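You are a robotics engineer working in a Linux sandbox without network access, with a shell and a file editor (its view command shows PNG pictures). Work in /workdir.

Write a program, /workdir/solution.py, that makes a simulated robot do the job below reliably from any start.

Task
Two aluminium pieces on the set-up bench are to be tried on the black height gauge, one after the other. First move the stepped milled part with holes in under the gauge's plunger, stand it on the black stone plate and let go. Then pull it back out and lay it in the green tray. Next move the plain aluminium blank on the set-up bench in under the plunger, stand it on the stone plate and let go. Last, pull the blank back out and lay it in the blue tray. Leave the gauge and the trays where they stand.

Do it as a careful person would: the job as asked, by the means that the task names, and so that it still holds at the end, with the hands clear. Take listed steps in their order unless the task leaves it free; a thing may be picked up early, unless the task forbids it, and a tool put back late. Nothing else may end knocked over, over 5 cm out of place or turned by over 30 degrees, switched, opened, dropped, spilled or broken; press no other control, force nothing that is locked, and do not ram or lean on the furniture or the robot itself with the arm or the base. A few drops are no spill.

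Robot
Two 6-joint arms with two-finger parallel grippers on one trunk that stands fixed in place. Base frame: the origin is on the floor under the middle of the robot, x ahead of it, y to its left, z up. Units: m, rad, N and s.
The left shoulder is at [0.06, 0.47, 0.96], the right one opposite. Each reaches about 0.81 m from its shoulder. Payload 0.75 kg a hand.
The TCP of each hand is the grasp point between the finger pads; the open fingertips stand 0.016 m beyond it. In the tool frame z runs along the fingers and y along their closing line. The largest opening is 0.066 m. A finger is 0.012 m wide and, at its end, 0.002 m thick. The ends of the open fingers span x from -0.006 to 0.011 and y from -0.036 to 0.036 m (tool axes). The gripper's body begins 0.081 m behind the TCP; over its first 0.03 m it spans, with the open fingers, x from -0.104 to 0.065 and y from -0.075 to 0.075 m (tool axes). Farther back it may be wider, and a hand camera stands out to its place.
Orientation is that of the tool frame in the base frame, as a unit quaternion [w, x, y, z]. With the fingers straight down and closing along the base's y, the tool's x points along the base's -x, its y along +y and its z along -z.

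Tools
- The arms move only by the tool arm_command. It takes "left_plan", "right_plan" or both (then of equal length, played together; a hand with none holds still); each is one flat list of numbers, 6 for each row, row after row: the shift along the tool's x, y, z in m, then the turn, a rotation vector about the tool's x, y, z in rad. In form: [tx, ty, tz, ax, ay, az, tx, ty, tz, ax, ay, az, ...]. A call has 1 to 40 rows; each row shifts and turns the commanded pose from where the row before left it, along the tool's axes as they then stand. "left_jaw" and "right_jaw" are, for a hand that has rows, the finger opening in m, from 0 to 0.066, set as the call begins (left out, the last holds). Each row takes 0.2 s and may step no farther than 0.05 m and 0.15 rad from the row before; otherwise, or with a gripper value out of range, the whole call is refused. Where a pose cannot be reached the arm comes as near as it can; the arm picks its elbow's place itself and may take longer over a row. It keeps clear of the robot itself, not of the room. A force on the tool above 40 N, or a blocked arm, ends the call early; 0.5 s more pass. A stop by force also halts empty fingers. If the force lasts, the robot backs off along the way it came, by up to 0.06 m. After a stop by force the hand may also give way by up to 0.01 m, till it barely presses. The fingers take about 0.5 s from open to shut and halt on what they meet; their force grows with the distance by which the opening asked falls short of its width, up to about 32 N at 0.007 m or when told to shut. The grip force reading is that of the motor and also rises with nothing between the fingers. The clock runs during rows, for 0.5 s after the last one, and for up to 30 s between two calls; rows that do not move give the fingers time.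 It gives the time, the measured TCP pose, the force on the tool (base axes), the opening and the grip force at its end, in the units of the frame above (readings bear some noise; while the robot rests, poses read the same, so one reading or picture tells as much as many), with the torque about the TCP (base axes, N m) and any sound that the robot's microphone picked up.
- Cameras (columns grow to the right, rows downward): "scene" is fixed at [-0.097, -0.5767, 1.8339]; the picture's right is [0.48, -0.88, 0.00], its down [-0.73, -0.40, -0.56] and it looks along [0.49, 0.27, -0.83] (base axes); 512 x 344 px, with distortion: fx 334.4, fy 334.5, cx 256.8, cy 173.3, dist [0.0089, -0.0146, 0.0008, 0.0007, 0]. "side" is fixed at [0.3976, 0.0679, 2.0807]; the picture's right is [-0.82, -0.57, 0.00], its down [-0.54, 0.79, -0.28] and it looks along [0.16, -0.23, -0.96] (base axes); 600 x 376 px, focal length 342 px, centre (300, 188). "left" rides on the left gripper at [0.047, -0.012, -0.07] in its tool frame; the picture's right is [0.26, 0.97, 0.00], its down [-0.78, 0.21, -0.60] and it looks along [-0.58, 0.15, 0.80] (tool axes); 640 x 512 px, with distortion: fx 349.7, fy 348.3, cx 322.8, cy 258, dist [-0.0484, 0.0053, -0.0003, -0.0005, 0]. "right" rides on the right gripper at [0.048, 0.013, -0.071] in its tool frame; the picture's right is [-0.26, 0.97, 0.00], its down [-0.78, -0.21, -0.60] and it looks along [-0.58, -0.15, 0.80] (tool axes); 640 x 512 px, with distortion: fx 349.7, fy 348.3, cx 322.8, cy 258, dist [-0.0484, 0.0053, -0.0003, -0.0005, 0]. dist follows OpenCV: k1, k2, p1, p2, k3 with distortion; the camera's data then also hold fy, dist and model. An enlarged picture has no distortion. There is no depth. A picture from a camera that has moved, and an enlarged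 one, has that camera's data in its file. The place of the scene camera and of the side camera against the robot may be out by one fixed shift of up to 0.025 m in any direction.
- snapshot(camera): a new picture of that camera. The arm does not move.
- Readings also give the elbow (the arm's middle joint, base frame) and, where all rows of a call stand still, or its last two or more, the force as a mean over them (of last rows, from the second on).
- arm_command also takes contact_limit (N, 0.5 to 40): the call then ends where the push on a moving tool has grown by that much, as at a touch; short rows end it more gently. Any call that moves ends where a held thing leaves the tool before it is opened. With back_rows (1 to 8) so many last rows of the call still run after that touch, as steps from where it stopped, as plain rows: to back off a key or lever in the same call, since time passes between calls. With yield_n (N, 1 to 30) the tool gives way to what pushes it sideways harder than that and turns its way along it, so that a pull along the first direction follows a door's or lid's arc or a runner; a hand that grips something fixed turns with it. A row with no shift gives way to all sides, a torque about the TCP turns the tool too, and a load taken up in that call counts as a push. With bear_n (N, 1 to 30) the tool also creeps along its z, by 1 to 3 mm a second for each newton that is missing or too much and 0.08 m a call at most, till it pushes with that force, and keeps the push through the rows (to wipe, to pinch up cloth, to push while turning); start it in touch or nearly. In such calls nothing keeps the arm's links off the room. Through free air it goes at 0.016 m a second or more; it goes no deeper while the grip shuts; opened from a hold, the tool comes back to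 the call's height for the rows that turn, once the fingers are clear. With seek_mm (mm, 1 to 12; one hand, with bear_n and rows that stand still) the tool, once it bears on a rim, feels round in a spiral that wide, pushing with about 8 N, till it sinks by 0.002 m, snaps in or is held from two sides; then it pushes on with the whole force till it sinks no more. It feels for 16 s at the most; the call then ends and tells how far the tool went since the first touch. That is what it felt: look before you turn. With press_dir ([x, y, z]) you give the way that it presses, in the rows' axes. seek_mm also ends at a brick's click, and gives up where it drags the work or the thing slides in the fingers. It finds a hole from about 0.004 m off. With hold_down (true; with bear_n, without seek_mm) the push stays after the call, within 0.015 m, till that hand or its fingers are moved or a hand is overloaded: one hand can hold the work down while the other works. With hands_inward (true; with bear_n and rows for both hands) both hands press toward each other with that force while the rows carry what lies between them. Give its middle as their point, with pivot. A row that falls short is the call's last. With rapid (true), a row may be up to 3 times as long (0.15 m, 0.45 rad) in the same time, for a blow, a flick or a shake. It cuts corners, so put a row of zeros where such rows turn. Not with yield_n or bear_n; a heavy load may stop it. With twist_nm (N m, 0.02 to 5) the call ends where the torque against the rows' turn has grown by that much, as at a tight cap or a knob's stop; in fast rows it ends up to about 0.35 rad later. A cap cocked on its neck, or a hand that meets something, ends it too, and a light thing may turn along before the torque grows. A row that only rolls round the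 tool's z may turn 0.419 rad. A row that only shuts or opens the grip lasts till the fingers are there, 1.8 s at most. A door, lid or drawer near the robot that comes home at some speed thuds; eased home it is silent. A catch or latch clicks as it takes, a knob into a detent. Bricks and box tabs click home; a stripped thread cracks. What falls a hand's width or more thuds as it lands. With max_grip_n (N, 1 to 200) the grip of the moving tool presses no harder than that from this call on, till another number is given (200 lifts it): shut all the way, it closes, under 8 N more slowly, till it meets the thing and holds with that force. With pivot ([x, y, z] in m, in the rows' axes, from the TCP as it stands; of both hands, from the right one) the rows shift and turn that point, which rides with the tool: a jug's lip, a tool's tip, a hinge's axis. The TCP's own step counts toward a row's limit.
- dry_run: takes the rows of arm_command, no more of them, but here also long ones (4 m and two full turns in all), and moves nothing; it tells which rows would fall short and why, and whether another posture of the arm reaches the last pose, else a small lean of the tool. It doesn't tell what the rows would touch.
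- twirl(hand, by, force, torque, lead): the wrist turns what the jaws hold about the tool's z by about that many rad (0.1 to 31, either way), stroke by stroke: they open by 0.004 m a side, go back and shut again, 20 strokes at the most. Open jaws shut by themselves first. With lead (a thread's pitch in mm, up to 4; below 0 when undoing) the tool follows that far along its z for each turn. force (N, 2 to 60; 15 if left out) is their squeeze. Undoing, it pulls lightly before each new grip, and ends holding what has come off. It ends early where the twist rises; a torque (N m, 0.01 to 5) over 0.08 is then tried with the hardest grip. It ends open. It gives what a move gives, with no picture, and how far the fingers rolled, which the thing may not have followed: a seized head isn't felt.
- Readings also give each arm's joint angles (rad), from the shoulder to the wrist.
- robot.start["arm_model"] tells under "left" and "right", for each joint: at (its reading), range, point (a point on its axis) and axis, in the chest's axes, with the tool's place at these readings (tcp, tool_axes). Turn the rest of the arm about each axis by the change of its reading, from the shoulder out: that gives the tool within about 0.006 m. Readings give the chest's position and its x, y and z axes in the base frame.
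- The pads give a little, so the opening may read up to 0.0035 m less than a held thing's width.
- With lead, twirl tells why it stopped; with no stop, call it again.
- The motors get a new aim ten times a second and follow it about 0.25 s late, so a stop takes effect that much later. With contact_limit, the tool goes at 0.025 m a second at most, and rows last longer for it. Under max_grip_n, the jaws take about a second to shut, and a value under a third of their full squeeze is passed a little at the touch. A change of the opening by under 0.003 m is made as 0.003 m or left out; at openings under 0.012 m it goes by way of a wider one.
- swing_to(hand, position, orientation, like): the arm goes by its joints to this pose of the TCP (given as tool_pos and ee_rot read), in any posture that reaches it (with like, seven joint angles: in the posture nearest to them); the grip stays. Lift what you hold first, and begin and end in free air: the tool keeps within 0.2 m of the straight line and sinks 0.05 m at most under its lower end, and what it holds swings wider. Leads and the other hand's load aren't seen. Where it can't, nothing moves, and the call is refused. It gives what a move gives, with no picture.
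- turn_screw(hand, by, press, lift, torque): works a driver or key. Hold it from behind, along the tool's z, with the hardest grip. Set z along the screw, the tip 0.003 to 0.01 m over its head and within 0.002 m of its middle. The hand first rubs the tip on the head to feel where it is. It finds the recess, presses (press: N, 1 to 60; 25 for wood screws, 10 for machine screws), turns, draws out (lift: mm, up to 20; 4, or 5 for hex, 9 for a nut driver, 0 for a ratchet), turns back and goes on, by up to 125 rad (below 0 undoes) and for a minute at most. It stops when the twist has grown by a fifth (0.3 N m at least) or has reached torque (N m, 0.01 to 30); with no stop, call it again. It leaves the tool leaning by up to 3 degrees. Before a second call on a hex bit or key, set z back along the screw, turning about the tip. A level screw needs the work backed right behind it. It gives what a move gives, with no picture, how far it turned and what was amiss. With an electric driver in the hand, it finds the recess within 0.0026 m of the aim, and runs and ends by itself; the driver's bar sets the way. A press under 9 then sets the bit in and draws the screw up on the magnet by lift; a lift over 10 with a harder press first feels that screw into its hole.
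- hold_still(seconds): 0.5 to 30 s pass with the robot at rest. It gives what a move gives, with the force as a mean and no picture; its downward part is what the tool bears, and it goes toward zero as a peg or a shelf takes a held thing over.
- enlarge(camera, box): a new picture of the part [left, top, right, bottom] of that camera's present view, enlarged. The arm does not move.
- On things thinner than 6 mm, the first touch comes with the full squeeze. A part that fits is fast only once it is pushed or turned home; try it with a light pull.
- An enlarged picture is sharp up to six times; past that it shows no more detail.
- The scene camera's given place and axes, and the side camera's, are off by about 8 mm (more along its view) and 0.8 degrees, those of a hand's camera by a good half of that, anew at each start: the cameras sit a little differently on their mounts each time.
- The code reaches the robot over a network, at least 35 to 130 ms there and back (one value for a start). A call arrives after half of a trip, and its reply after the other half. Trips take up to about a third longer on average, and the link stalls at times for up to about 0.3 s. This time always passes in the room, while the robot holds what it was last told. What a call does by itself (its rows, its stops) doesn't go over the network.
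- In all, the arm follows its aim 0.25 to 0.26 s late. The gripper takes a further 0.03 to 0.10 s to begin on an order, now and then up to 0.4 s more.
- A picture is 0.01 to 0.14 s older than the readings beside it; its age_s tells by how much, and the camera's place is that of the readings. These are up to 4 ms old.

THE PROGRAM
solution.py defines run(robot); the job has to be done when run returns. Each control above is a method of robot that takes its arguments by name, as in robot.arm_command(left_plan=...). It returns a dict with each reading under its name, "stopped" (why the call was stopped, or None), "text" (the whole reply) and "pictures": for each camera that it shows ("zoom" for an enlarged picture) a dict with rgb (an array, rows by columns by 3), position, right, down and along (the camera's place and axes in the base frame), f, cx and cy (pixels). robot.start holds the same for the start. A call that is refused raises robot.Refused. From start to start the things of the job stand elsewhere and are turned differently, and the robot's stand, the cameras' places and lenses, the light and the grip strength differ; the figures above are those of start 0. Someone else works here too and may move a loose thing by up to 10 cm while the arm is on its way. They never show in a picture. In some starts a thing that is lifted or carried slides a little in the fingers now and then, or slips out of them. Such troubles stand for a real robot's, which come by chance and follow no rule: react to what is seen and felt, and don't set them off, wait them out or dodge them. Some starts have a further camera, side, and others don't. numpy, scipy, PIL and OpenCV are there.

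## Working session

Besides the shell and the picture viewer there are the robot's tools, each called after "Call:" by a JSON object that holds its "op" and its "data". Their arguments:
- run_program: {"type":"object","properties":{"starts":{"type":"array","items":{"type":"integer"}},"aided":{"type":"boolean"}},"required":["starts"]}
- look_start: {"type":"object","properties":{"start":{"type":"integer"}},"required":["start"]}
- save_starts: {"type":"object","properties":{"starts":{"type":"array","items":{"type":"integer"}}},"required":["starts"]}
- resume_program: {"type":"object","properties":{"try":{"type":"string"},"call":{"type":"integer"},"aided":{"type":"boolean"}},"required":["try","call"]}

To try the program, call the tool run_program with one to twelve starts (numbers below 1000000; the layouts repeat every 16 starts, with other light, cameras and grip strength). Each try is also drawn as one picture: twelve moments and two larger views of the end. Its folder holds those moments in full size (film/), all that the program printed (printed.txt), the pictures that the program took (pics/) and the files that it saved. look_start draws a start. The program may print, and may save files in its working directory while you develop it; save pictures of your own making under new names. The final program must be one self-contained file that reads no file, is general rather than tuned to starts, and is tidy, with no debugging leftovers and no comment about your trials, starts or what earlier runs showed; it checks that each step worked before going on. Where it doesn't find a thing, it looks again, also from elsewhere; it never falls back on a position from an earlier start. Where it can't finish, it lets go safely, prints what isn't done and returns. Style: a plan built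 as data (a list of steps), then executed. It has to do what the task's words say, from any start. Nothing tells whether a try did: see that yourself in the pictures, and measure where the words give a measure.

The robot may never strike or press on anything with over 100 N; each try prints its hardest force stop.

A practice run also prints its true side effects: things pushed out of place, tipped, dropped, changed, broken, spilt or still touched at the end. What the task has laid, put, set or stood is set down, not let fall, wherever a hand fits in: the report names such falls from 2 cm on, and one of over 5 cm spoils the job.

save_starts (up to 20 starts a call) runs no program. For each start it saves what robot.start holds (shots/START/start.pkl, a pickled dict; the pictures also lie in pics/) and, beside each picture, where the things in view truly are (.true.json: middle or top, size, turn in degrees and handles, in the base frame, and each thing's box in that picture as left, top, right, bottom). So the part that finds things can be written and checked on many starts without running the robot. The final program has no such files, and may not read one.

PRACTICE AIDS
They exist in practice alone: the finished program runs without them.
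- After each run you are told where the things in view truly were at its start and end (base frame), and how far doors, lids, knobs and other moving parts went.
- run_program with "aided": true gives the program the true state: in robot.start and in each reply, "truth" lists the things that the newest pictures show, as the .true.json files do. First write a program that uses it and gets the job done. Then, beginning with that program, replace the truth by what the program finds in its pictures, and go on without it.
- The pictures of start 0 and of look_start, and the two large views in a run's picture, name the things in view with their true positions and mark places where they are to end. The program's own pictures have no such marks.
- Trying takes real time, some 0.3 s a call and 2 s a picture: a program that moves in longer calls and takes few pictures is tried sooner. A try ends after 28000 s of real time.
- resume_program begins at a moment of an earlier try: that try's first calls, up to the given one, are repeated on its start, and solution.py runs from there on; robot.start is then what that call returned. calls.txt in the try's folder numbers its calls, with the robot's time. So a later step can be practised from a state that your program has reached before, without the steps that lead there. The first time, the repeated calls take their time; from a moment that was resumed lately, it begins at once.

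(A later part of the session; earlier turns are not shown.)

Call:
{"op": "run_program", "data": {"starts": [124,125,128,129,134,135,136,137,150,151,152,153]}}

```text
start 124: the program ran to its end; ended at 813 s after 277 calls; force stops 0; side effects: none; picture: runs/045_start124/film.png
truly, at the start (base frame, m): milled part middle [0.578, -0.2, 0.873], turned 180.0 degrees; gauge plate top [0.588, 0.075, 0.89], turned -90.0 degrees; green parts tray top [0.611, 0.377, 0.854], turned -94.0 degrees; aluminium blank middle [0.566, -0.44, 0.87], turned 1.0 degrees; blue blank tray top [0.608, -0.15, 0.854], turned -90.0 degrees; gauge plunger middle [0.588, 0.075, 1.081], slid to -0.0 (shut 0.0, open 0.07); height gauge middle [0.588, 0.11, 0.995], turned -90.0 degrees
truly, at the end (base frame, m): milled part middle [0.612, 0.379, 0.873], turned -155.0 degrees; gauge plate top [0.588, 0.075, 0.89], turned -90.0 degrees; green parts tray top [0.611, 0.377, 0.854], turned -94.0 degrees; aluminium blank middle [0.613, -0.127, 0.874], turned -15.0 degrees; blue blank tray top [0.608, -0.15, 0.854], turned -90.0 degrees; green parts tray middle [0.611, 0.377, 0.861], turned -94.0 degrees
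truly, parts that move: gauge plunger slides from 0 (shut) to 70 (open) mm: -0 at the start, -0 to 35.7 on the way, -0 at the end; bench vise right jaw slides from 0 (shut) to 6 (open) mm: 0 at the start, 0 to 0 on the way, 0 at the end; bench vise lever turns from -35 (shut) to 35 (open) degrees: 35 at the start, 35 to 35 on the way, 35 at the end; gauge data button slides from 0 (shut) to 2 (open) mm: -0 at the start, -0 to -0 on the way, -0 at the end; bench vise left jaw slides from 0 (shut) to 6 (open) mm: 0 at the start, 0 to 0 on the way, 0 at the end; ultrasonic bath power button slides from 0 (shut) to 2 (open) mm: -0 at the start, -0 to -0 on the way, -0 at the end; parts scale tare button slides from 0 (shut) to 2 (open) mm: -0 at the start, -0 to -0 on the way, -0 at the end

start 125: the program ran to its end; ended at 760 s after 252 calls; force stops 0; side effects: none; picture: runs/045_start125/film.png
truly, at the start (base frame, m): milled part middle [0.61, -0.313, 0.873], turned -180.0 degrees; gauge plate top [0.62, -0.038, 0.89], turned -90.0 degrees; green parts tray top [0.613, 0.316, 0.854], turned 163.0 degrees; aluminium blank middle [0.662, -0.474, 0.87], turned 167.0 degrees; blue blank tray top [0.64, -0.263, 0.854], turned -90.0 degrees; start button middle [-0.025, -0.648, 1.105], slid to -0.0 (shut 0.0, open 0.004); gauge plunger middle [0.62, -0.038, 1.081], slid to -0.0 (shut 0.0, open 0.07); stop button middle [-0.095, -0.648, 1.105], slid to -0.0 (shut 0.0, open 0.004); height gauge middle [0.62, -0.003, 0.995], turned -90.0 degrees; emergency stop button middle [-0.095, -0.628, 1.02], slid to 0.0 (shut 0.0, open 0.008); main switch middle [-0.042, -0.641, 1.285], turned to 45.0 degrees (shut -45.0, open 45.0); work light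 switch middle [-0.148, -0.641, 1.19], turned to 45.0 degrees (shut -45.0, open 45.0)
truly, at the end (base frame, m): milled part middle [0.616, 0.319, 0.873], turned -168.0 degrees; gauge plate top [0.619, -0.038, 0.89], turned -90.0 degrees; green parts tray top [0.613, 0.316, 0.854], turned 163.0 degrees; aluminium blank middle [0.644, -0.264, 0.874], turned 172.0 degrees; blue blank tray top [0.64, -0.263, 0.854], turned -90.0 degrees; green parts tray middle [0.613, 0.316, 0.861], turned 163.0 degrees; start button middle [-0.025, -0.648, 1.105], slid to -0.0 (shut 0.0, open 0.004); blue blank tray middle [0.64, -0.263, 0.861], turned -90.0 degrees; vise clamp switch middle [-0.042, -0.641, 1.19], turned to -45.0 degrees (shut -45.0, open 45.0)
truly, parts that move: start button slides from 0 (shut) to 4 (open) mm: -0 at the start, -0 to -0 on the way, -0 at the end; gauge plunger slides from 0 (shut) to 70 (open) mm: -0 at the start, -0 to 34 on the way, -0 at the end; stop button slides from 0 (shut) to 4 (open) mm: -0 at the start, -0 to -0 on the way, -0 at the end; emergency stop button slides from 0 (shut) to 8 (open) mm: 0 at the start, 0 to 0 on the way, 0 at the end; main switch turns from -45 (shut) to 45 (open) degrees: 45 at the start, 45 to 45 on the way, 45 at the end; work light switch turns from -45 (shut) to 45 (open) degrees: 45 at the start, 45 to 45 on the way, 45 at the end; bench vise right jaw slides from 0 (shut) to 6 (open) mm: 0 at the start, 0 to 0 on the way, 0 at the end; gauge data button slides from 0 (shut) to 2 (open) mm: -0 at the start, -0 to -0 on the way, -0 at the end

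start 128: the program ran to its end; ended at 713 s after 254 calls; force stops 0; side effects: none; picture: runs/045_start128/film.png
truly, at the start (base frame, m): milled part middle [0.622, -0.45, 0.873], turned -180.0 degrees; gauge plate top [0.632, -0.175, 0.89], turned -90.0 degrees; green parts tray top [0.647, 0.144, 0.854], turned -177.0 degrees; aluminium blank middle [0.635, -0.707, 0.87], turned 8.0 degrees; blue blank tray top [0.652, -0.4, 0.854], turned -90.0 degrees; gauge plunger middle [0.632, -0.175, 1.081], slid to -0.0 (shut 0.0, open 0.07); height gauge middle [0.632, -0.14, 0.995], turned -90.0 degrees; blue blank tray middle [0.652, -0.4, 0.861], turned -90.0 degrees
truly, at the end (base frame, m): milled part middle [0.596, 0.094, 0.873], turned 123.0 degrees; gauge plate top [0.632, -0.175, 0.89], turned -90.0 degrees; green parts tray top [0.645, 0.142, 0.854], turned -177.0 degrees; aluminium blank middle [0.654, -0.4, 0.874], turned 60.0 degrees; blue blank tray top [0.652, -0.4, 0.854], turned -90.0 degrees; blue blank tray middle [0.652, -0.4, 0.861], turned -90.0 degrees; gauge plunger middle [0.632, -0.175, 1.081], slid to -0.0 (shut 0.0, open 0.07)
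truly, parts that move: gauge plunger slides from 0 (shut) to 70 (open) mm: -0 at the start, -0 to 29.3 on the way, -0 at the end; gauge data button slides from 0 (shut) to 2 (open) mm: -0 at the start, -0 to -0 on the way, -0 at the end; bench vise right jaw slides from 0 (shut) to 6 (open) mm: 0 at the start, 0 to 0 on the way, 0 at the end; bench vise left jaw slides from 0 (shut) to 6 (open) mm: 0 at the start, 0 to 0 on the way, 0 at the end; bench vise lever turns from -35 (shut) to 35 (open) degrees: 35 at the start, 35 to 35 on the way, 35 at the end; parts scale tare button slides from 0 (shut) to 2 (open) mm: -0 at the start, -0 to -0 on the way, -0 at the end

start 129: the program ran to its end; ended at 702 s after 256 calls; force stops 0; side effects: none; picture: runs/045_start129/film.png
truly, at the start (base frame, m): milled part middle [0.61, -0.343, 0.873], turned 180.0 degrees; gauge plate top [0.62, -0.068, 0.89], turned -90.0 degrees; green parts tray top [0.604, 0.265, 0.854], turned 84.0 degrees; aluminium blank middle [0.547, -0.514, 0.87], turned 38.0 degrees; blue blank tray top [0.64, -0.293, 0.854], turned -90.0 degrees; start button middle [-0.025, -0.698, 1.105], slid to -0.0 (shut 0.0, open 0.004); stop button middle [-0.095, -0.698, 1.105], slid to -0.0 (shut 0.0, open 0.004); emergency stop button middle [-0.095, -0.678, 1.02], slid to 0.0 (shut 0.0, open 0.008); gauge plunger middle [0.62, -0.068, 1.081], slid to -0.0 (shut 0.0, open 0.07); reset button middle [-0.165, -0.698, 1.105], slid to -0.0 (shut 0.0, open 0.004); height gauge middle [0.62, -0.033, 0.995], turned -90.0 degrees; green parts tray middle [0.604, 0.265, 0.861], turned 84.0 degrees
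truly, at the end (base frame, m): milled part middle [0.601, 0.267, 0.873], turned -156.0 degrees; gauge plate top [0.62, -0.068, 0.89], turned -90.0 degrees; green parts tray top [0.604, 0.265, 0.854], turned 84.0 degrees; aluminium blank middle [0.64, -0.295, 0.874], turned 90.0 degrees; blue blank tray top [0.64, -0.293, 0.854], turned -90.0 degrees; green parts tray middle [0.604, 0.265, 0.861], turned 84.0 degrees; blue blank tray middle [0.64, -0.293, 0.861], turned -90.0 degrees
truly, parts that move: start button slides from 0 (shut) to 4 (open) mm: -0 at the start, -0 to -0 on the way, -0 at the end; stop button slides from 0 (shut) to 4 (open) mm: -0 at the start, -0 to -0 on the way, -0 at the end; emergency stop button slides from 0 (shut) to 8 (open) mm: 0 at the start, 0 to 0 on the way, 0 at the end; gauge plunger slides from 0 (shut) to 70 (open) mm: -0 at the start, -0 to 35 on the way, -0 at the end; reset button slides from 0 (shut) to 4 (open) mm: -0 at the start, -0 to -0 on the way, -0 at the end; gauge data button slides from 0 (shut) to 2 (open) mm: -0 at the start, -0 to -0 on the way, -0 at the end; bench vise right jaw slides from 0 (shut) to 6 (open) mm: 0 at the start, 0 to 0 on the way, 0 at the end; bench vise lever turns from -35 (shut) to 35 (open) degrees: 35 at the start, 35 to 35 on the way, 35 at the end

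start 134: the program ran to its end; ended at 899 s after 300 calls; force stops 0; side effects: none; picture: runs/045_start134/film.png
truly, at the start (base frame, m): milled part middle [0.66, -0.198, 0.873], turned 180.0 degrees; gauge plate top [0.67, 0.077, 0.89], turned -90.0 degrees; green parts tray top [0.647, 0.454, 0.854], turned 175.0 degrees; aluminium blank middle [0.606, -0.421, 0.87], turned 2.0 degrees; blue blank tray top [0.69, -0.148, 0.854], turned -90.0 degrees; start button middle [0.025, -0.598, 1.105], slid to -0.0 (shut 0.0, open 0.004); vise clamp switch middle [0.008, -0.591, 1.19], turned to -45.0 degrees (shut -45.0, open 45.0); gauge plunger middle [0.67, 0.077, 1.081], slid to -0.0 (shut 0.0, open 0.07); emergency stop button middle [-0.045, -0.578, 1.02], slid to 0.0 (shut 0.0, open 0.008); main switch middle [0.008, -0.591, 1.285], turned to 45.0 degrees (shut -45.0, open 45.0); height gauge middle [0.67, 0.112, 0.995], turned -90.0 degrees
truly, at the end (base frame, m): milled part middle [0.655, 0.456, 0.873], turned 144.0 degrees; gauge plate top [0.669, 0.077, 0.89], turned -90.0 degrees; green parts tray top [0.647, 0.454, 0.854], turned 175.0 degrees; aluminium blank middle [0.716, -0.174, 0.874], turned -40.0 degrees; blue blank tray top [0.69, -0.148, 0.854], turned -90.0 degrees; start button middle [0.025, -0.598, 1.105], slid to -0.0 (shut 0.0, open 0.004); vise clamp switch middle [0.008, -0.591, 1.19], turned to -45.0 degrees (shut -45.0, open 45.0); green parts tray middle [0.647, 0.454, 0.861], turned 175.0 degrees; main switch middle [0.008, -0.591, 1.285], turned to 45.0 degrees (shut -45.0, open 45.0); stop button middle [-0.045, -0.598, 1.105], slid to -0.0 (shut 0.0, open 0.004); emergency stop button middle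 [-0.045, -0.578, 1.02], slid to 0.0 (shut 0.0, open 0.008)
truly, parts that move: start button slides from 0 (shut) to 4 (open) mm: -0 at the start, -0 to -0 on the way, -0 at the end; vise clamp switch turns from -45 (shut) to 45 (open) degrees: -45 at the start, -45 to -45 on the way, -45 at the end; gauge plunger slides from 0 (shut) to 70 (open) mm: -0 at the start, -0 to 33.2 on the way, -0 at the end; emergency stop button slides from 0 (shut) to 8 (open) mm: 0 at the start, 0 to 0 on the way, 0 at the end; main switch turns from -45 (shut) to 45 (open) degrees: 45 at the start, 45 to 45 on the way, 45 at the end; gauge data button slides from 0 (shut) to 2 (open) mm: -0 at the start, -0 to -0 on the way, -0 at the end; bench vise right jaw slides from 0 (shut) to 6 (open) mm: 0 at the start, 0 to 0 on the way, 0 at the end; bench vise left jaw slides from 0 (shut) to 6 (open) mm: 0 at the start, 0 to 0 on the way, 0 at the end

start 135: the program ran to its end; ended at 908 s after 299 calls; force stops 0; side effects: none; picture: runs/045_start135/film.png
truly, at the start (base frame, m): milled part middle [0.628, -0.15, 0.873], turned 180.0 degrees; gauge plate top [0.638, 0.125, 0.89], turned -90.0 degrees; green parts tray top [0.658, 0.42, 0.854], turned -90.0 degrees; aluminium blank middle [0.675, -0.326, 0.87], turned 21.0 degrees; blue blank tray top [0.658, -0.1, 0.854], turned -90.0 degrees; start button middle [0.025, -0.598, 1.105], slid to -0.0 (shut 0.0, open 0.004); gauge plunger middle [0.638, 0.125, 1.081], slid to -0.0 (shut 0.0, open 0.07); gauge data button middle [0.638, 0.107, 1.044], slid to -0.0 (shut 0.0, open 0.002); vise clamp switch middle [0.008, -0.591, 1.19], turned to -45.0 degrees (shut -45.0, open 45.0); stop button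 middle [-0.045, -0.598, 1.105], slid to -0.0 (shut 0.0, open 0.004); height gauge middle [0.638, 0.16, 0.995], turned -90.0 degrees; emergency stop button middle [-0.045, -0.578, 1.02], slid to 0.0 (shut 0.0, open 0.008); main switch middle [0.008, -0.591, 1.285], turned to 45.0 degrees (shut -45.0, open 45.0)
truly, at the end (base frame, m): milled part middle [0.665, 0.417, 0.873], turned 120.0 degrees; gauge plate top [0.638, 0.125, 0.89], turned -90.0 degrees; green parts tray top [0.658, 0.42, 0.854], turned -90.0 degrees; aluminium blank middle [0.617, -0.102, 0.874], turned 71.0 degrees; blue blank tray top [0.658, -0.1, 0.854], turned -90.0 degrees; vise clamp switch middle [0.008, -0.591, 1.19], turned to -45.0 degrees (shut -45.0, open 45.0); green parts tray middle [0.658, 0.42, 0.861], turned -90.0 degrees; main switch middle [0.008, -0.591, 1.285], turned to 45.0 degrees (shut -45.0, open 45.0); gauge plunger middle [0.638, 0.125, 1.081], slid to -0.0 (shut 0.0, open 0.07)
truly, parts that move: start button slides from 0 (shut) to 4 (open) mm: -0 at the start, -0 to -0 on the way, -0 at the end; gauge plunger slides from 0 (shut) to 70 (open) mm: -0 at the start, -0 to 30.3 on the way, -0 at the end; gauge data button slides from 0 (shut) to 2 (open) mm: -0 at the start, -0 to -0 on the way, -0 at the end; vise clamp switch turns from -45 (shut) to 45 (open) degrees: -45 at the start, -45 to -45 on the way, -45 at the end; stop button slides from 0 (shut) to 4 (open) mm: -0 at the start, -0 to -0 on the way, -0 at the end; emergency stop button slides from 0 (shut) to 8 (open) mm: 0 at the start, 0 to 0 on the way, 0 at the end; main switch turns from -45 (shut) to 45 (open) degrees: 45 at the start, 45 to 45 on the way, 45 at the end; bench vise right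 jaw slides from 0 (shut) to 6 (open) mm: 0 at the start, 0 to 0 on the way, 0 at the end

start 136: the program ran to its end; ended at 769 s after 254 calls; force stops 0; side effects: none; picture: runs/045_start136/film.png
truly, at the start (base frame, m): milled part middle [0.638, -0.2, 0.873], turned 180.0 degrees; gauge plate top [0.648, 0.075, 0.89], turned -90.0 degrees; green parts tray top [0.64, 0.417, 0.854], turned 104.0 degrees; aluminium blank middle [0.636, -0.46, 0.87], turned 66.0 degrees; blue blank tray top [0.668, -0.15, 0.854], turned -90.0 degrees; start button middle [-0.025, -0.648, 1.105], slid to -0.0 (shut 0.0, open 0.004); gauge plunger middle [0.648, 0.075, 1.081], slid to -0.0 (shut 0.0, open 0.07); height gauge middle [0.648, 0.11, 0.995], turned -90.0 degrees; emergency stop button middle [-0.095, -0.628, 1.02], slid to 0.0 (shut 0.0, open 0.008)
truly, at the end (base frame, m): milled part middle [0.641, 0.42, 0.873], turned -152.0 degrees; gauge plate top [0.648, 0.075, 0.89], turned -90.0 degrees; green parts tray top [0.64, 0.417, 0.854], turned 104.0 degrees; aluminium blank middle [0.691, -0.153, 0.874], turned 84.0 degrees; blue blank tray top [0.668, -0.15, 0.854], turned -90.0 degrees; green parts tray middle [0.64, 0.417, 0.861], turned 104.0 degrees; start button middle [-0.025, -0.648, 1.105], slid to -0.0 (shut 0.0, open 0.004)
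truly, parts that move: start button slides from 0 (shut) to 4 (open) mm: -0 at the start, -0 to -0 on the way, -0 at the end; gauge plunger slides from 0 (shut) to 70 (open) mm: -0 at the start, -0 to 34.3 on the way, -0 at the end; emergency stop button slides from 0 (shut) to 8 (open) mm: 0 at the start, 0 to 0 on the way, 0 at the end; bench vise right jaw slides from 0 (shut) to 6 (open) mm: 0 at the start, 0 to 0 on the way, 0 at the end; bench vise lever turns from -35 (shut) to 35 (open) degrees: 35 at the start, 35 to 35 on the way, 35 at the end; gauge data button slides from 0 (shut) to 2 (open) mm: -0 at the start, -0 to -0 on the way, -0 at the end; bench vise left jaw slides from 0 (shut) to 6 (open) mm: 0 at the start, 0 to 0 on the way, 0 at the end; parts scale tare button slides from 0 (shut) to 2 (open) mm: -0 at the start, -0 to -0 on the way, -0 at the end

start 137: the program ran to its end; ended at 398 s after 103 calls; force stops 0; side effects: none; picture: runs/045_start137/film.png
truly, at the start (base frame, m): milled part middle [0.644, -0.2, 0.873], turned -180.0 degrees; gauge plate top [0.654, 0.075, 0.89], turned -90.0 degrees; green parts tray top [0.609, 0.405, 0.854], turned 81.0 degrees; aluminium blank middle [0.665, -0.463, 0.87], turned 53.0 degrees; blue blank tray top [0.674, -0.15, 0.854], turned -90.0 degrees; start button middle [-0.025, -0.648, 1.105], slid to -0.0 (shut 0.0, open 0.004); gauge plunger middle [0.654, 0.075, 1.081], slid to -0.0 (shut 0.0, open 0.07); height gauge middle [0.654, 0.11, 0.995], turned -90.0 degrees; stop button middle [-0.095, -0.648, 1.105], slid to -0.0 (shut 0.0, open 0.004); emergency stop button middle [-0.095, -0.628, 1.02], slid to 0.0 (shut 0.0, open 0.008)
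truly, at the end (base frame, m): milled part middle [0.672, 0.082, 0.909], turned 150.0 degrees; gauge plate top [0.654, 0.075, 0.89], turned -90.0 degrees; green parts tray top [0.609, 0.405, 0.854], turned 81.0 degrees; aluminium blank middle [0.665, -0.463, 0.87], turned 53.0 degrees; blue blank tray top [0.674, -0.15, 0.854], turned -90.0 degrees; green parts tray middle [0.609, 0.405, 0.861], turned 81.0 degrees; start button middle [-0.025, -0.648, 1.105], slid to -0.0 (shut 0.0, open 0.004); vise clamp switch middle [-0.042, -0.641, 1.19], turned to -45.0 degrees (shut -45.0, open 45.0)
truly, parts that move: start button slides from 0 (shut) to 4 (open) mm: -0 at the start, -0 to -0 on the way, -0 at the end; gauge plunger slides from 0 (shut) to 70 (open) mm: -0 at the start, -0 to 33 on the way, 8 at the end; stop button slides from 0 (shut) to 4 (open) mm: -0 at the start, -0 to -0 on the way, -0 at the end; emergency stop button slides from 0 (shut) to 8 (open) mm: 0 at the start, 0 to 0 on the way, 0 at the end; bench vise right jaw slides from 0 (shut) to 6 (open) mm: 0 at the start, 0 to 0 on the way, 0 at the end; bench vise lever turns from -35 (shut) to 35 (open) degrees: 35 at the start, 35 to 35 on the way, 35 at the end; gauge data button slides from 0 (shut) to 2 (open) mm: -0 at the start, -0 to -0 on the way, -0 at the end; bench vise left jaw slides from 0 (shut) to 6 (open) mm: 0 at the start, 0 to 0 on the way, 0 at the end
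Setback: the milled part lies where no hand can carry it from
Setback: the milled part lies where no hand can carry it from
Setback: the milled part lies where no hand can carry it from
Setback: the milled part lies where no hand can carry it from
Setback: the milled part lies where no hand can carry it from
Setback: the milled part lies where no hand can carry it from
Setback: the milled part lies where no hand can carry it from
Not done: move the milled part in under the plunger and let go; pull the milled part back out; lay the milled part in the green tray; stand the blank on the stone plate; move the blank in under the plunger and let go; pull the blank back out; lay the blank in the blue tray

start 150: the program ran to its end; ended at 906 s after 293 calls; force stops 1, the hardest at 40 N; side effects: none; picture: runs/045_start150/film.png
truly, at the start (base frame, m): milled part middle [0.66, -0.198, 0.873], turned -180.0 degrees; gauge plate top [0.67, 0.077, 0.89], turned -90.0 degrees; green parts tray top [0.647, 0.454, 0.854], turned 175.0 degrees; aluminium blank middle [0.606, -0.421, 0.87], turned 2.0 degrees; blue blank tray top [0.69, -0.148, 0.854], turned -90.0 degrees; start button middle [0.025, -0.598, 1.105], slid to -0.0 (shut 0.0, open 0.004); vise clamp switch middle [0.008, -0.591, 1.19], turned to -45.0 degrees (shut -45.0, open 45.0); stop button middle [-0.045, -0.598, 1.105], slid to -0.0 (shut 0.0, open 0.004); gauge plunger middle [0.67, 0.077, 1.081], slid to -0.0 (shut 0.0, open 0.07); emergency stop button middle [-0.045, -0.578, 1.02], slid to 0.0 (shut 0.0, open 0.008); main switch middle [0.008, -0.591, 1.285], turned to 45.0 degrees (shut -45.0, open 45.0); height gauge middle [0.67, 0.112, 0.995], turned -90.0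 degrees
truly, at the end (base frame, m): milled part middle [0.657, 0.455, 0.873], turned 146.0 degrees; gauge plate top [0.672, 0.076, 0.89], turned -90.0 degrees; green parts tray top [0.648, 0.454, 0.854], turned 175.0 degrees; aluminium blank middle [0.68, -0.165, 0.874], turned -24.0 degrees; blue blank tray top [0.678, -0.163, 0.854], turned -85.0 degrees; vise clamp switch middle [0.008, -0.591, 1.19], turned to -45.0 degrees (shut -45.0, open 45.0); green parts tray middle [0.648, 0.454, 0.861], turned 175.0 degrees; main switch middle [0.008, -0.591, 1.285], turned to 45.0 degrees (shut -45.0, open 45.0)
truly, parts that move: start button slides from 0 (shut) to 4 (open) mm: -0 at the start, -0 to -0 on the way, -0 at the end; vise clamp switch turns from -45 (shut) to 45 (open) degrees: -45 at the start, -45 to -45 on the way, -45 at the end; stop button slides from 0 (shut) to 4 (open) mm: -0 at the start, -0 to -0 on the way, -0 at the end; gauge plunger slides from 0 (shut) to 70 (open) mm: -0 at the start, -0 to 24.8 on the way, -0 at the end; emergency stop button slides from 0 (shut) to 8 (open) mm: 0 at the start, 0 to 0 on the way, 0 at the end; main switch turns from -45 (shut) to 45 (open) degrees: 45 at the start, 45 to 45 on the way, 45 at the end; gauge data button slides from 0 (shut) to 2 (open) mm: -0 at the start, -0 to -0 on the way, -0 at the end; bench vise right jaw slides from 0 (shut) to 6 (open) mm: 0 at the start, 0 to 0 on the way, 0 at the end

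start 151: the program ran to its end; ended at 1108 s after 351 calls; force stops 2, the hardest at 40 N; side effects: none; picture: runs/045_start151/film.png
truly, at the start (base frame, m): milled part middle [0.628, -0.15, 0.873], turned 180.0 degrees; gauge plate top [0.638, 0.125, 0.89], turned -90.0 degrees; green parts tray top [0.658, 0.42, 0.854], turned -90.0 degrees; aluminium blank middle [0.675, -0.326, 0.87], turned 21.0 degrees; blue blank tray top [0.658, -0.1, 0.854], turned -90.0 degrees; start button middle [0.025, -0.598, 1.105], slid to -0.0 (shut 0.0, open 0.004); gauge plunger middle [0.638, 0.125, 1.081], slid to -0.0 (shut 0.0, open 0.07); gauge data button middle [0.638, 0.107, 1.044], slid to -0.0 (shut 0.0, open 0.002); vise clamp switch middle [0.008, -0.591, 1.19], turned to -45.0 degrees (shut -45.0, open 45.0); stop button middle [-0.045, -0.598, 1.105], slid to -0.0 (shut 0.0, open 0.004); height gauge middle [0.638, 0.16, 0.995], turned -90.0 degrees; emergency stop button middle [-0.045, -0.578, 1.02], slid to 0.0 (shut 0.0, open 0.008); main switch middle [0.008, -0.591, 1.285], turned to 45.0 degrees (shut -45.0, open 45.0)
truly, at the end (base frame, m): milled part middle [0.663, 0.421, 0.873], turned 135.0 degrees; gauge plate top [0.637, 0.125, 0.89], turned -90.0 degrees; green parts tray top [0.658, 0.42, 0.854], turned -90.0 degrees; aluminium blank middle [0.615, -0.051, 0.874], turned 60.0 degrees; blue blank tray top [0.658, -0.099, 0.854], turned -90.0 degrees; vise clamp switch middle [0.008, -0.591, 1.19], turned to -45.0 degrees (shut -45.0, open 45.0); green parts tray middle [0.658, 0.42, 0.861], turned -90.0 degrees; main switch middle [0.008, -0.591, 1.285], turned to 45.0 degrees (shut -45.0, open 45.0);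 emergency stop button middle [-0.045, -0.578, 1.02], slid to 0.0 (shut 0.0, open 0.008); gauge plunger middle [0.637, 0.125, 1.081], slid to -0.0 (shut 0.0, open 0.07)
truly, parts that move: start button slides from 0 (shut) to 4 (open) mm: -0 at the start, -0 to -0 on the way, -0 at the end; gauge plunger slides from 0 (shut) to 70 (open) mm: -0 at the start, -0 to 32.9 on the way, -0 at the end; gauge data button slides from 0 (shut) to 2 (open) mm: -0 at the start, -0 to -0 on the way, -0 at the end; vise clamp switch turns from -45 (shut) to 45 (open) degrees: -45 at the start, -45 to -45 on the way, -45 at the end; stop button slides from 0 (shut) to 4 (open) mm: -0 at the start, -0 to -0 on the way, -0 at the end; emergency stop button slides from 0 (shut) to 8 (open) mm: 0 at the start, 0 to 0 on the way, 0 at the end; main switch turns from -45 (shut) to 45 (open) degrees: 45 at the start, 45 to 45 on the way, 45 at the end; bench vise right jaw slides from 0 (shut) to 6 (open) mm: 0 at the start, 0 to 0 on the way, 0 at the end
Setback: the right arm was held up: stopped in row 7 (right hand): the held thing left the tool; the commanded pose is now the measured one

start 152: the program ran to its end; ended at 945 s after 305 calls; force stops 0; side effects: none; picture: runs/045_start152/film.png
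truly, at the start (base frame, m): milled part middle [0.638, -0.2, 0.873], turned 180.0 degrees; gauge plate top [0.648, 0.075, 0.89], turned -90.0 degrees; green parts tray top [0.64, 0.417, 0.854], turned 104.0 degrees; aluminium blank middle [0.636, -0.46, 0.87], turned 66.0 degrees; blue blank tray top [0.668, -0.15, 0.854], turned -90.0 degrees; gauge plunger middle [0.648, 0.075, 1.081], slid to -0.0 (shut 0.0, open 0.07); height gauge middle [0.648, 0.11, 0.995], turned -90.0 degrees; emergency stop button middle [-0.095, -0.628, 1.02], slid to 0.0 (shut 0.0, open 0.008)
truly, at the end (base frame, m): milled part middle [0.642, 0.417, 0.873], turned -153.0 degrees; gauge plate top [0.647, 0.075, 0.89], turned -90.0 degrees; green parts tray top [0.64, 0.417, 0.854], turned 104.0 degrees; aluminium blank middle [0.695, -0.149, 0.874], turned 90.0 degrees; blue blank tray top [0.668, -0.15, 0.854], turned -90.0 degrees; green parts tray middle [0.64, 0.417, 0.861], turned 104.0 degrees
truly, parts that move: gauge plunger slides from 0 (shut) to 70 (open) mm: -0 at the start, -0 to 36 on the way, -0 at the end; emergency stop button slides from 0 (shut) to 8 (open) mm: 0 at the start, 0 to 0 on the way, 0 at the end; bench vise right jaw slides from 0 (shut) to 6 (open) mm: 0 at the start, 0 to 0 on the way, 0 at the end; bench vise lever turns from -35 (shut) to 35 (open) degrees: 35 at the start, 35 to 35 on the way, 35 at the end; gauge data button slides from 0 (shut) to 2 (open) mm: -0 at the start, -0 to -0 on the way, -0 at the end; bench vise left jaw slides from 0 (shut) to 6 (open) mm: 0 at the start, 0 to 0 on the way, 0 at the end; parts scale tare button slides from 0 (shut) to 2 (open) mm: -0 at the start, -0 to -0 on the way, -0 at the end
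Setback: the right arm was held up: stopped in row 9 (right hand): the held thing left the tool; the commanded pose is now the measured one

start 153: the program ran to its end; ended at 891 s after 290 calls; force stops 0; side effects: none; picture: runs/045_start153/film.png
truly, at the start (base frame, m): milled part middle [0.644, -0.2, 0.873], turned 180.0 degrees; gauge plate top [0.654, 0.075, 0.89], turned -90.0 degrees; green parts tray top [0.609, 0.405, 0.854], turned 81.0 degrees; aluminium blank middle [0.665, -0.463, 0.87], turned 53.0 degrees; blue blank tray top [0.674, -0.15, 0.854], turned -90.0 degrees; start button middle [-0.025, -0.648, 1.105], slid to -0.0 (shut 0.0, open 0.004); vise clamp switch middle [-0.042, -0.64, 1.19], turned to -45.0 degrees (shut -45.0, open 45.0); gauge plunger middle [0.654, 0.075, 1.081], slid to -0.0 (shut 0.0, open 0.07); stop button middle [-0.095, -0.648, 1.105], slid to -0.0 (shut 0.0, open 0.004); height gauge middle [0.654, 0.11, 0.995], turned -90.0 degrees; emergency stop button middle [-0.095, -0.628, 1.02], slid to 0.0 (shut 0.0, open 0.008)
truly, at the end (base frame, m): milled part middle [0.607, 0.408, 0.873], turned -160.0 degrees; gauge plate top [0.653, 0.075, 0.89], turned -90.0 degrees; green parts tray top [0.609, 0.405, 0.854], turned 81.0 degrees; aluminium blank middle [0.704, -0.149, 0.874], turned 90.0 degrees; blue blank tray top [0.674, -0.15, 0.854], turned -90.0 degrees; green parts tray middle [0.609, 0.405, 0.861], turned 81.0 degrees; start button middle [-0.025, -0.648, 1.105], slid to -0.0 (shut 0.0, open 0.004); vise clamp switch middle [-0.042, -0.64, 1.19], turned to -45.0 degrees (shut -45.0, open 45.0)
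truly, parts that move: start button slides from 0 (shut) to 4 (open) mm: -0 at the start, -0 to -0 on the way, -0 at the end; vise clamp switch turns from -45 (shut) to 45 (open) degrees: -45 at the start, -45 to -45 on the way, -45 at the end; gauge plunger slides from 0 (shut) to 70 (open) mm: -0 at the start, -0 to 33 on the way, -0 at the end; stop button slides from 0 (shut) to 4 (open) mm: -0 at the start, -0 to -0 on the way, -0 at the end; emergency stop button slides from 0 (shut) to 8 (open) mm: 0 at the start, 0 to 0 on the way, 0 at the end; bench vise right jaw slides from 0 (shut) to 6 (open) mm: 0 at the start, 0 to 0 on the way, 0 at the end; bench vise lever turns from -35 (shut) to 35 (open) degrees: 35 at the start, 35 to 35 on the way, 35 at the end; gauge data button slides from 0 (shut) to 2 (open) mm: -0 at the start, -0 to -0 on the way, -0 at the end
Setback: the right arm was held up: stopped in row 8 (right hand): the held thing left the tool; the commanded pose is now the measured one
```

```bash
cd /workdir; ls; cat o1.txt | tail -5 | cut -c1-200; grep -c . o1.txt; grep FAIL o1.txt | head -20 | cut -c1-200; wc -l src/*; ps aux | grep p21 | head -3
```

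```text
all16.sh
an1.py
an2.py
an3.py
an4.py
an5.py
blind.py
cal.pkl
cl.py
dev.py
drop.py
e1.py
ed.py
ev.py
evs.sh
f1.py
f2.py
f3.py
f4.py
f5.py
f6.py
f7.py
fresh.py
grid
jumps.py
kin.py
m2.py
meas.py
mk.sh
mkx.py
mv.py
o1.txt
o2.txt
old
old2
old3
oldcases.py
p1.py
p10.py
p11.py
p12.py
p13.py
p14.py
p15.py
p16.py
p17.py
p18.py
p19.py
p2.py
p20.py
p21.py
p3.py
p4.py
p5.py
p6.py
p7.py
p8.py
p9.py
pf.py
pics
push.py
pv.py
rake.py
replay.py
runs
shots
show.py
solution.py
src
start0
summ.py
surv.py
t1.py
t10.py
t11.py
t12.py
t13.py
t2.py
t3.py
t4.py
t5.py
t6.py
t7.py
t8.py
t9.py
v
v1.py
vc.py
vd.py
vf.py
vg.py
vh.py
vk.py
vl.py
vm.py
vo.py
vp.py
vq.py
vr.py
vs.py
vt.py
vu.py
x.py
x.txt
x2.txt
40 L6 b0 (-26,34;54) ok [9s] Sr c11 (-3,-5;55) | Sr c9 (-60,-50;68) | Cr c6 (0,50;45)
41 L7 b1 (20,46;30) ok [43s] Ul c58 (28,55;16) | Sl c45 (-44,17;39) | Cl c9 (-44,50;-30)
42 L8 m0 (12,-13;65) ok [14s] Sr c18 (-3,-5;65) | Sr c5 (-52,22;67) | Cl c1 (0,0;-61) |       
43 L9 m0 (15,1;65) ok [14s] Sr c30 (-5,-11;65) | Sr c9 (-52,22;67) | Cl c1 (0,0;-69) |       
44 L6 m1 (28,-7;53) FAIL [52s] - | - | Setback: the milled part lies where no hand can carry it from | - | Setback: the milled part lies where no hand can carry it from | - | Setback: the milled part 
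45
28 L6 b1 (23,54;59) FAIL [59s] - | - | Setback: the blank lies where no hand can carry it from | - | Setback: the blank lies where no hand can carry it from | - | Setback: the blank lies where no hand
29 L7 m2 (29,47;-18) FAIL [81s] - | Setback: the milled part lies where no hand can carry it from | - | Setback: the milled part lies where no hand can carry it from | - | Setback: the milled part lie
38 L8 m0 (20,19;65) FAIL [59s] - | - | Setback: the milled part lies where no hand can carry it from | - | Setback: the milled part lies where no hand can carry it from | - | Setback: the milled part 
44 L6 m1 (28,-7;53) FAIL [52s] - | - | Setback: the milled part lies where no hand can carry it from | - | Setback: the milled part lies where no hand can carry it from | - | Setback: the milled part 
   152 src/a_geometry.py
   269 src/b_shapes.py
   248 src/c_vision.py
   176 src/d_map.py
    16 src/e1.py
    24 src/e2.py
   191 src/e_arm.py
   387 src/f_plan.py
   643 src/g_job.py
    55 src/x0.py
    81 src/x1.py
    95 src/x2.py
   113 src/z_dev.py
  2450 total
agent    12543  0.0  0.0   4320  2664 ?        S    19:01   0:00 grep p21
```

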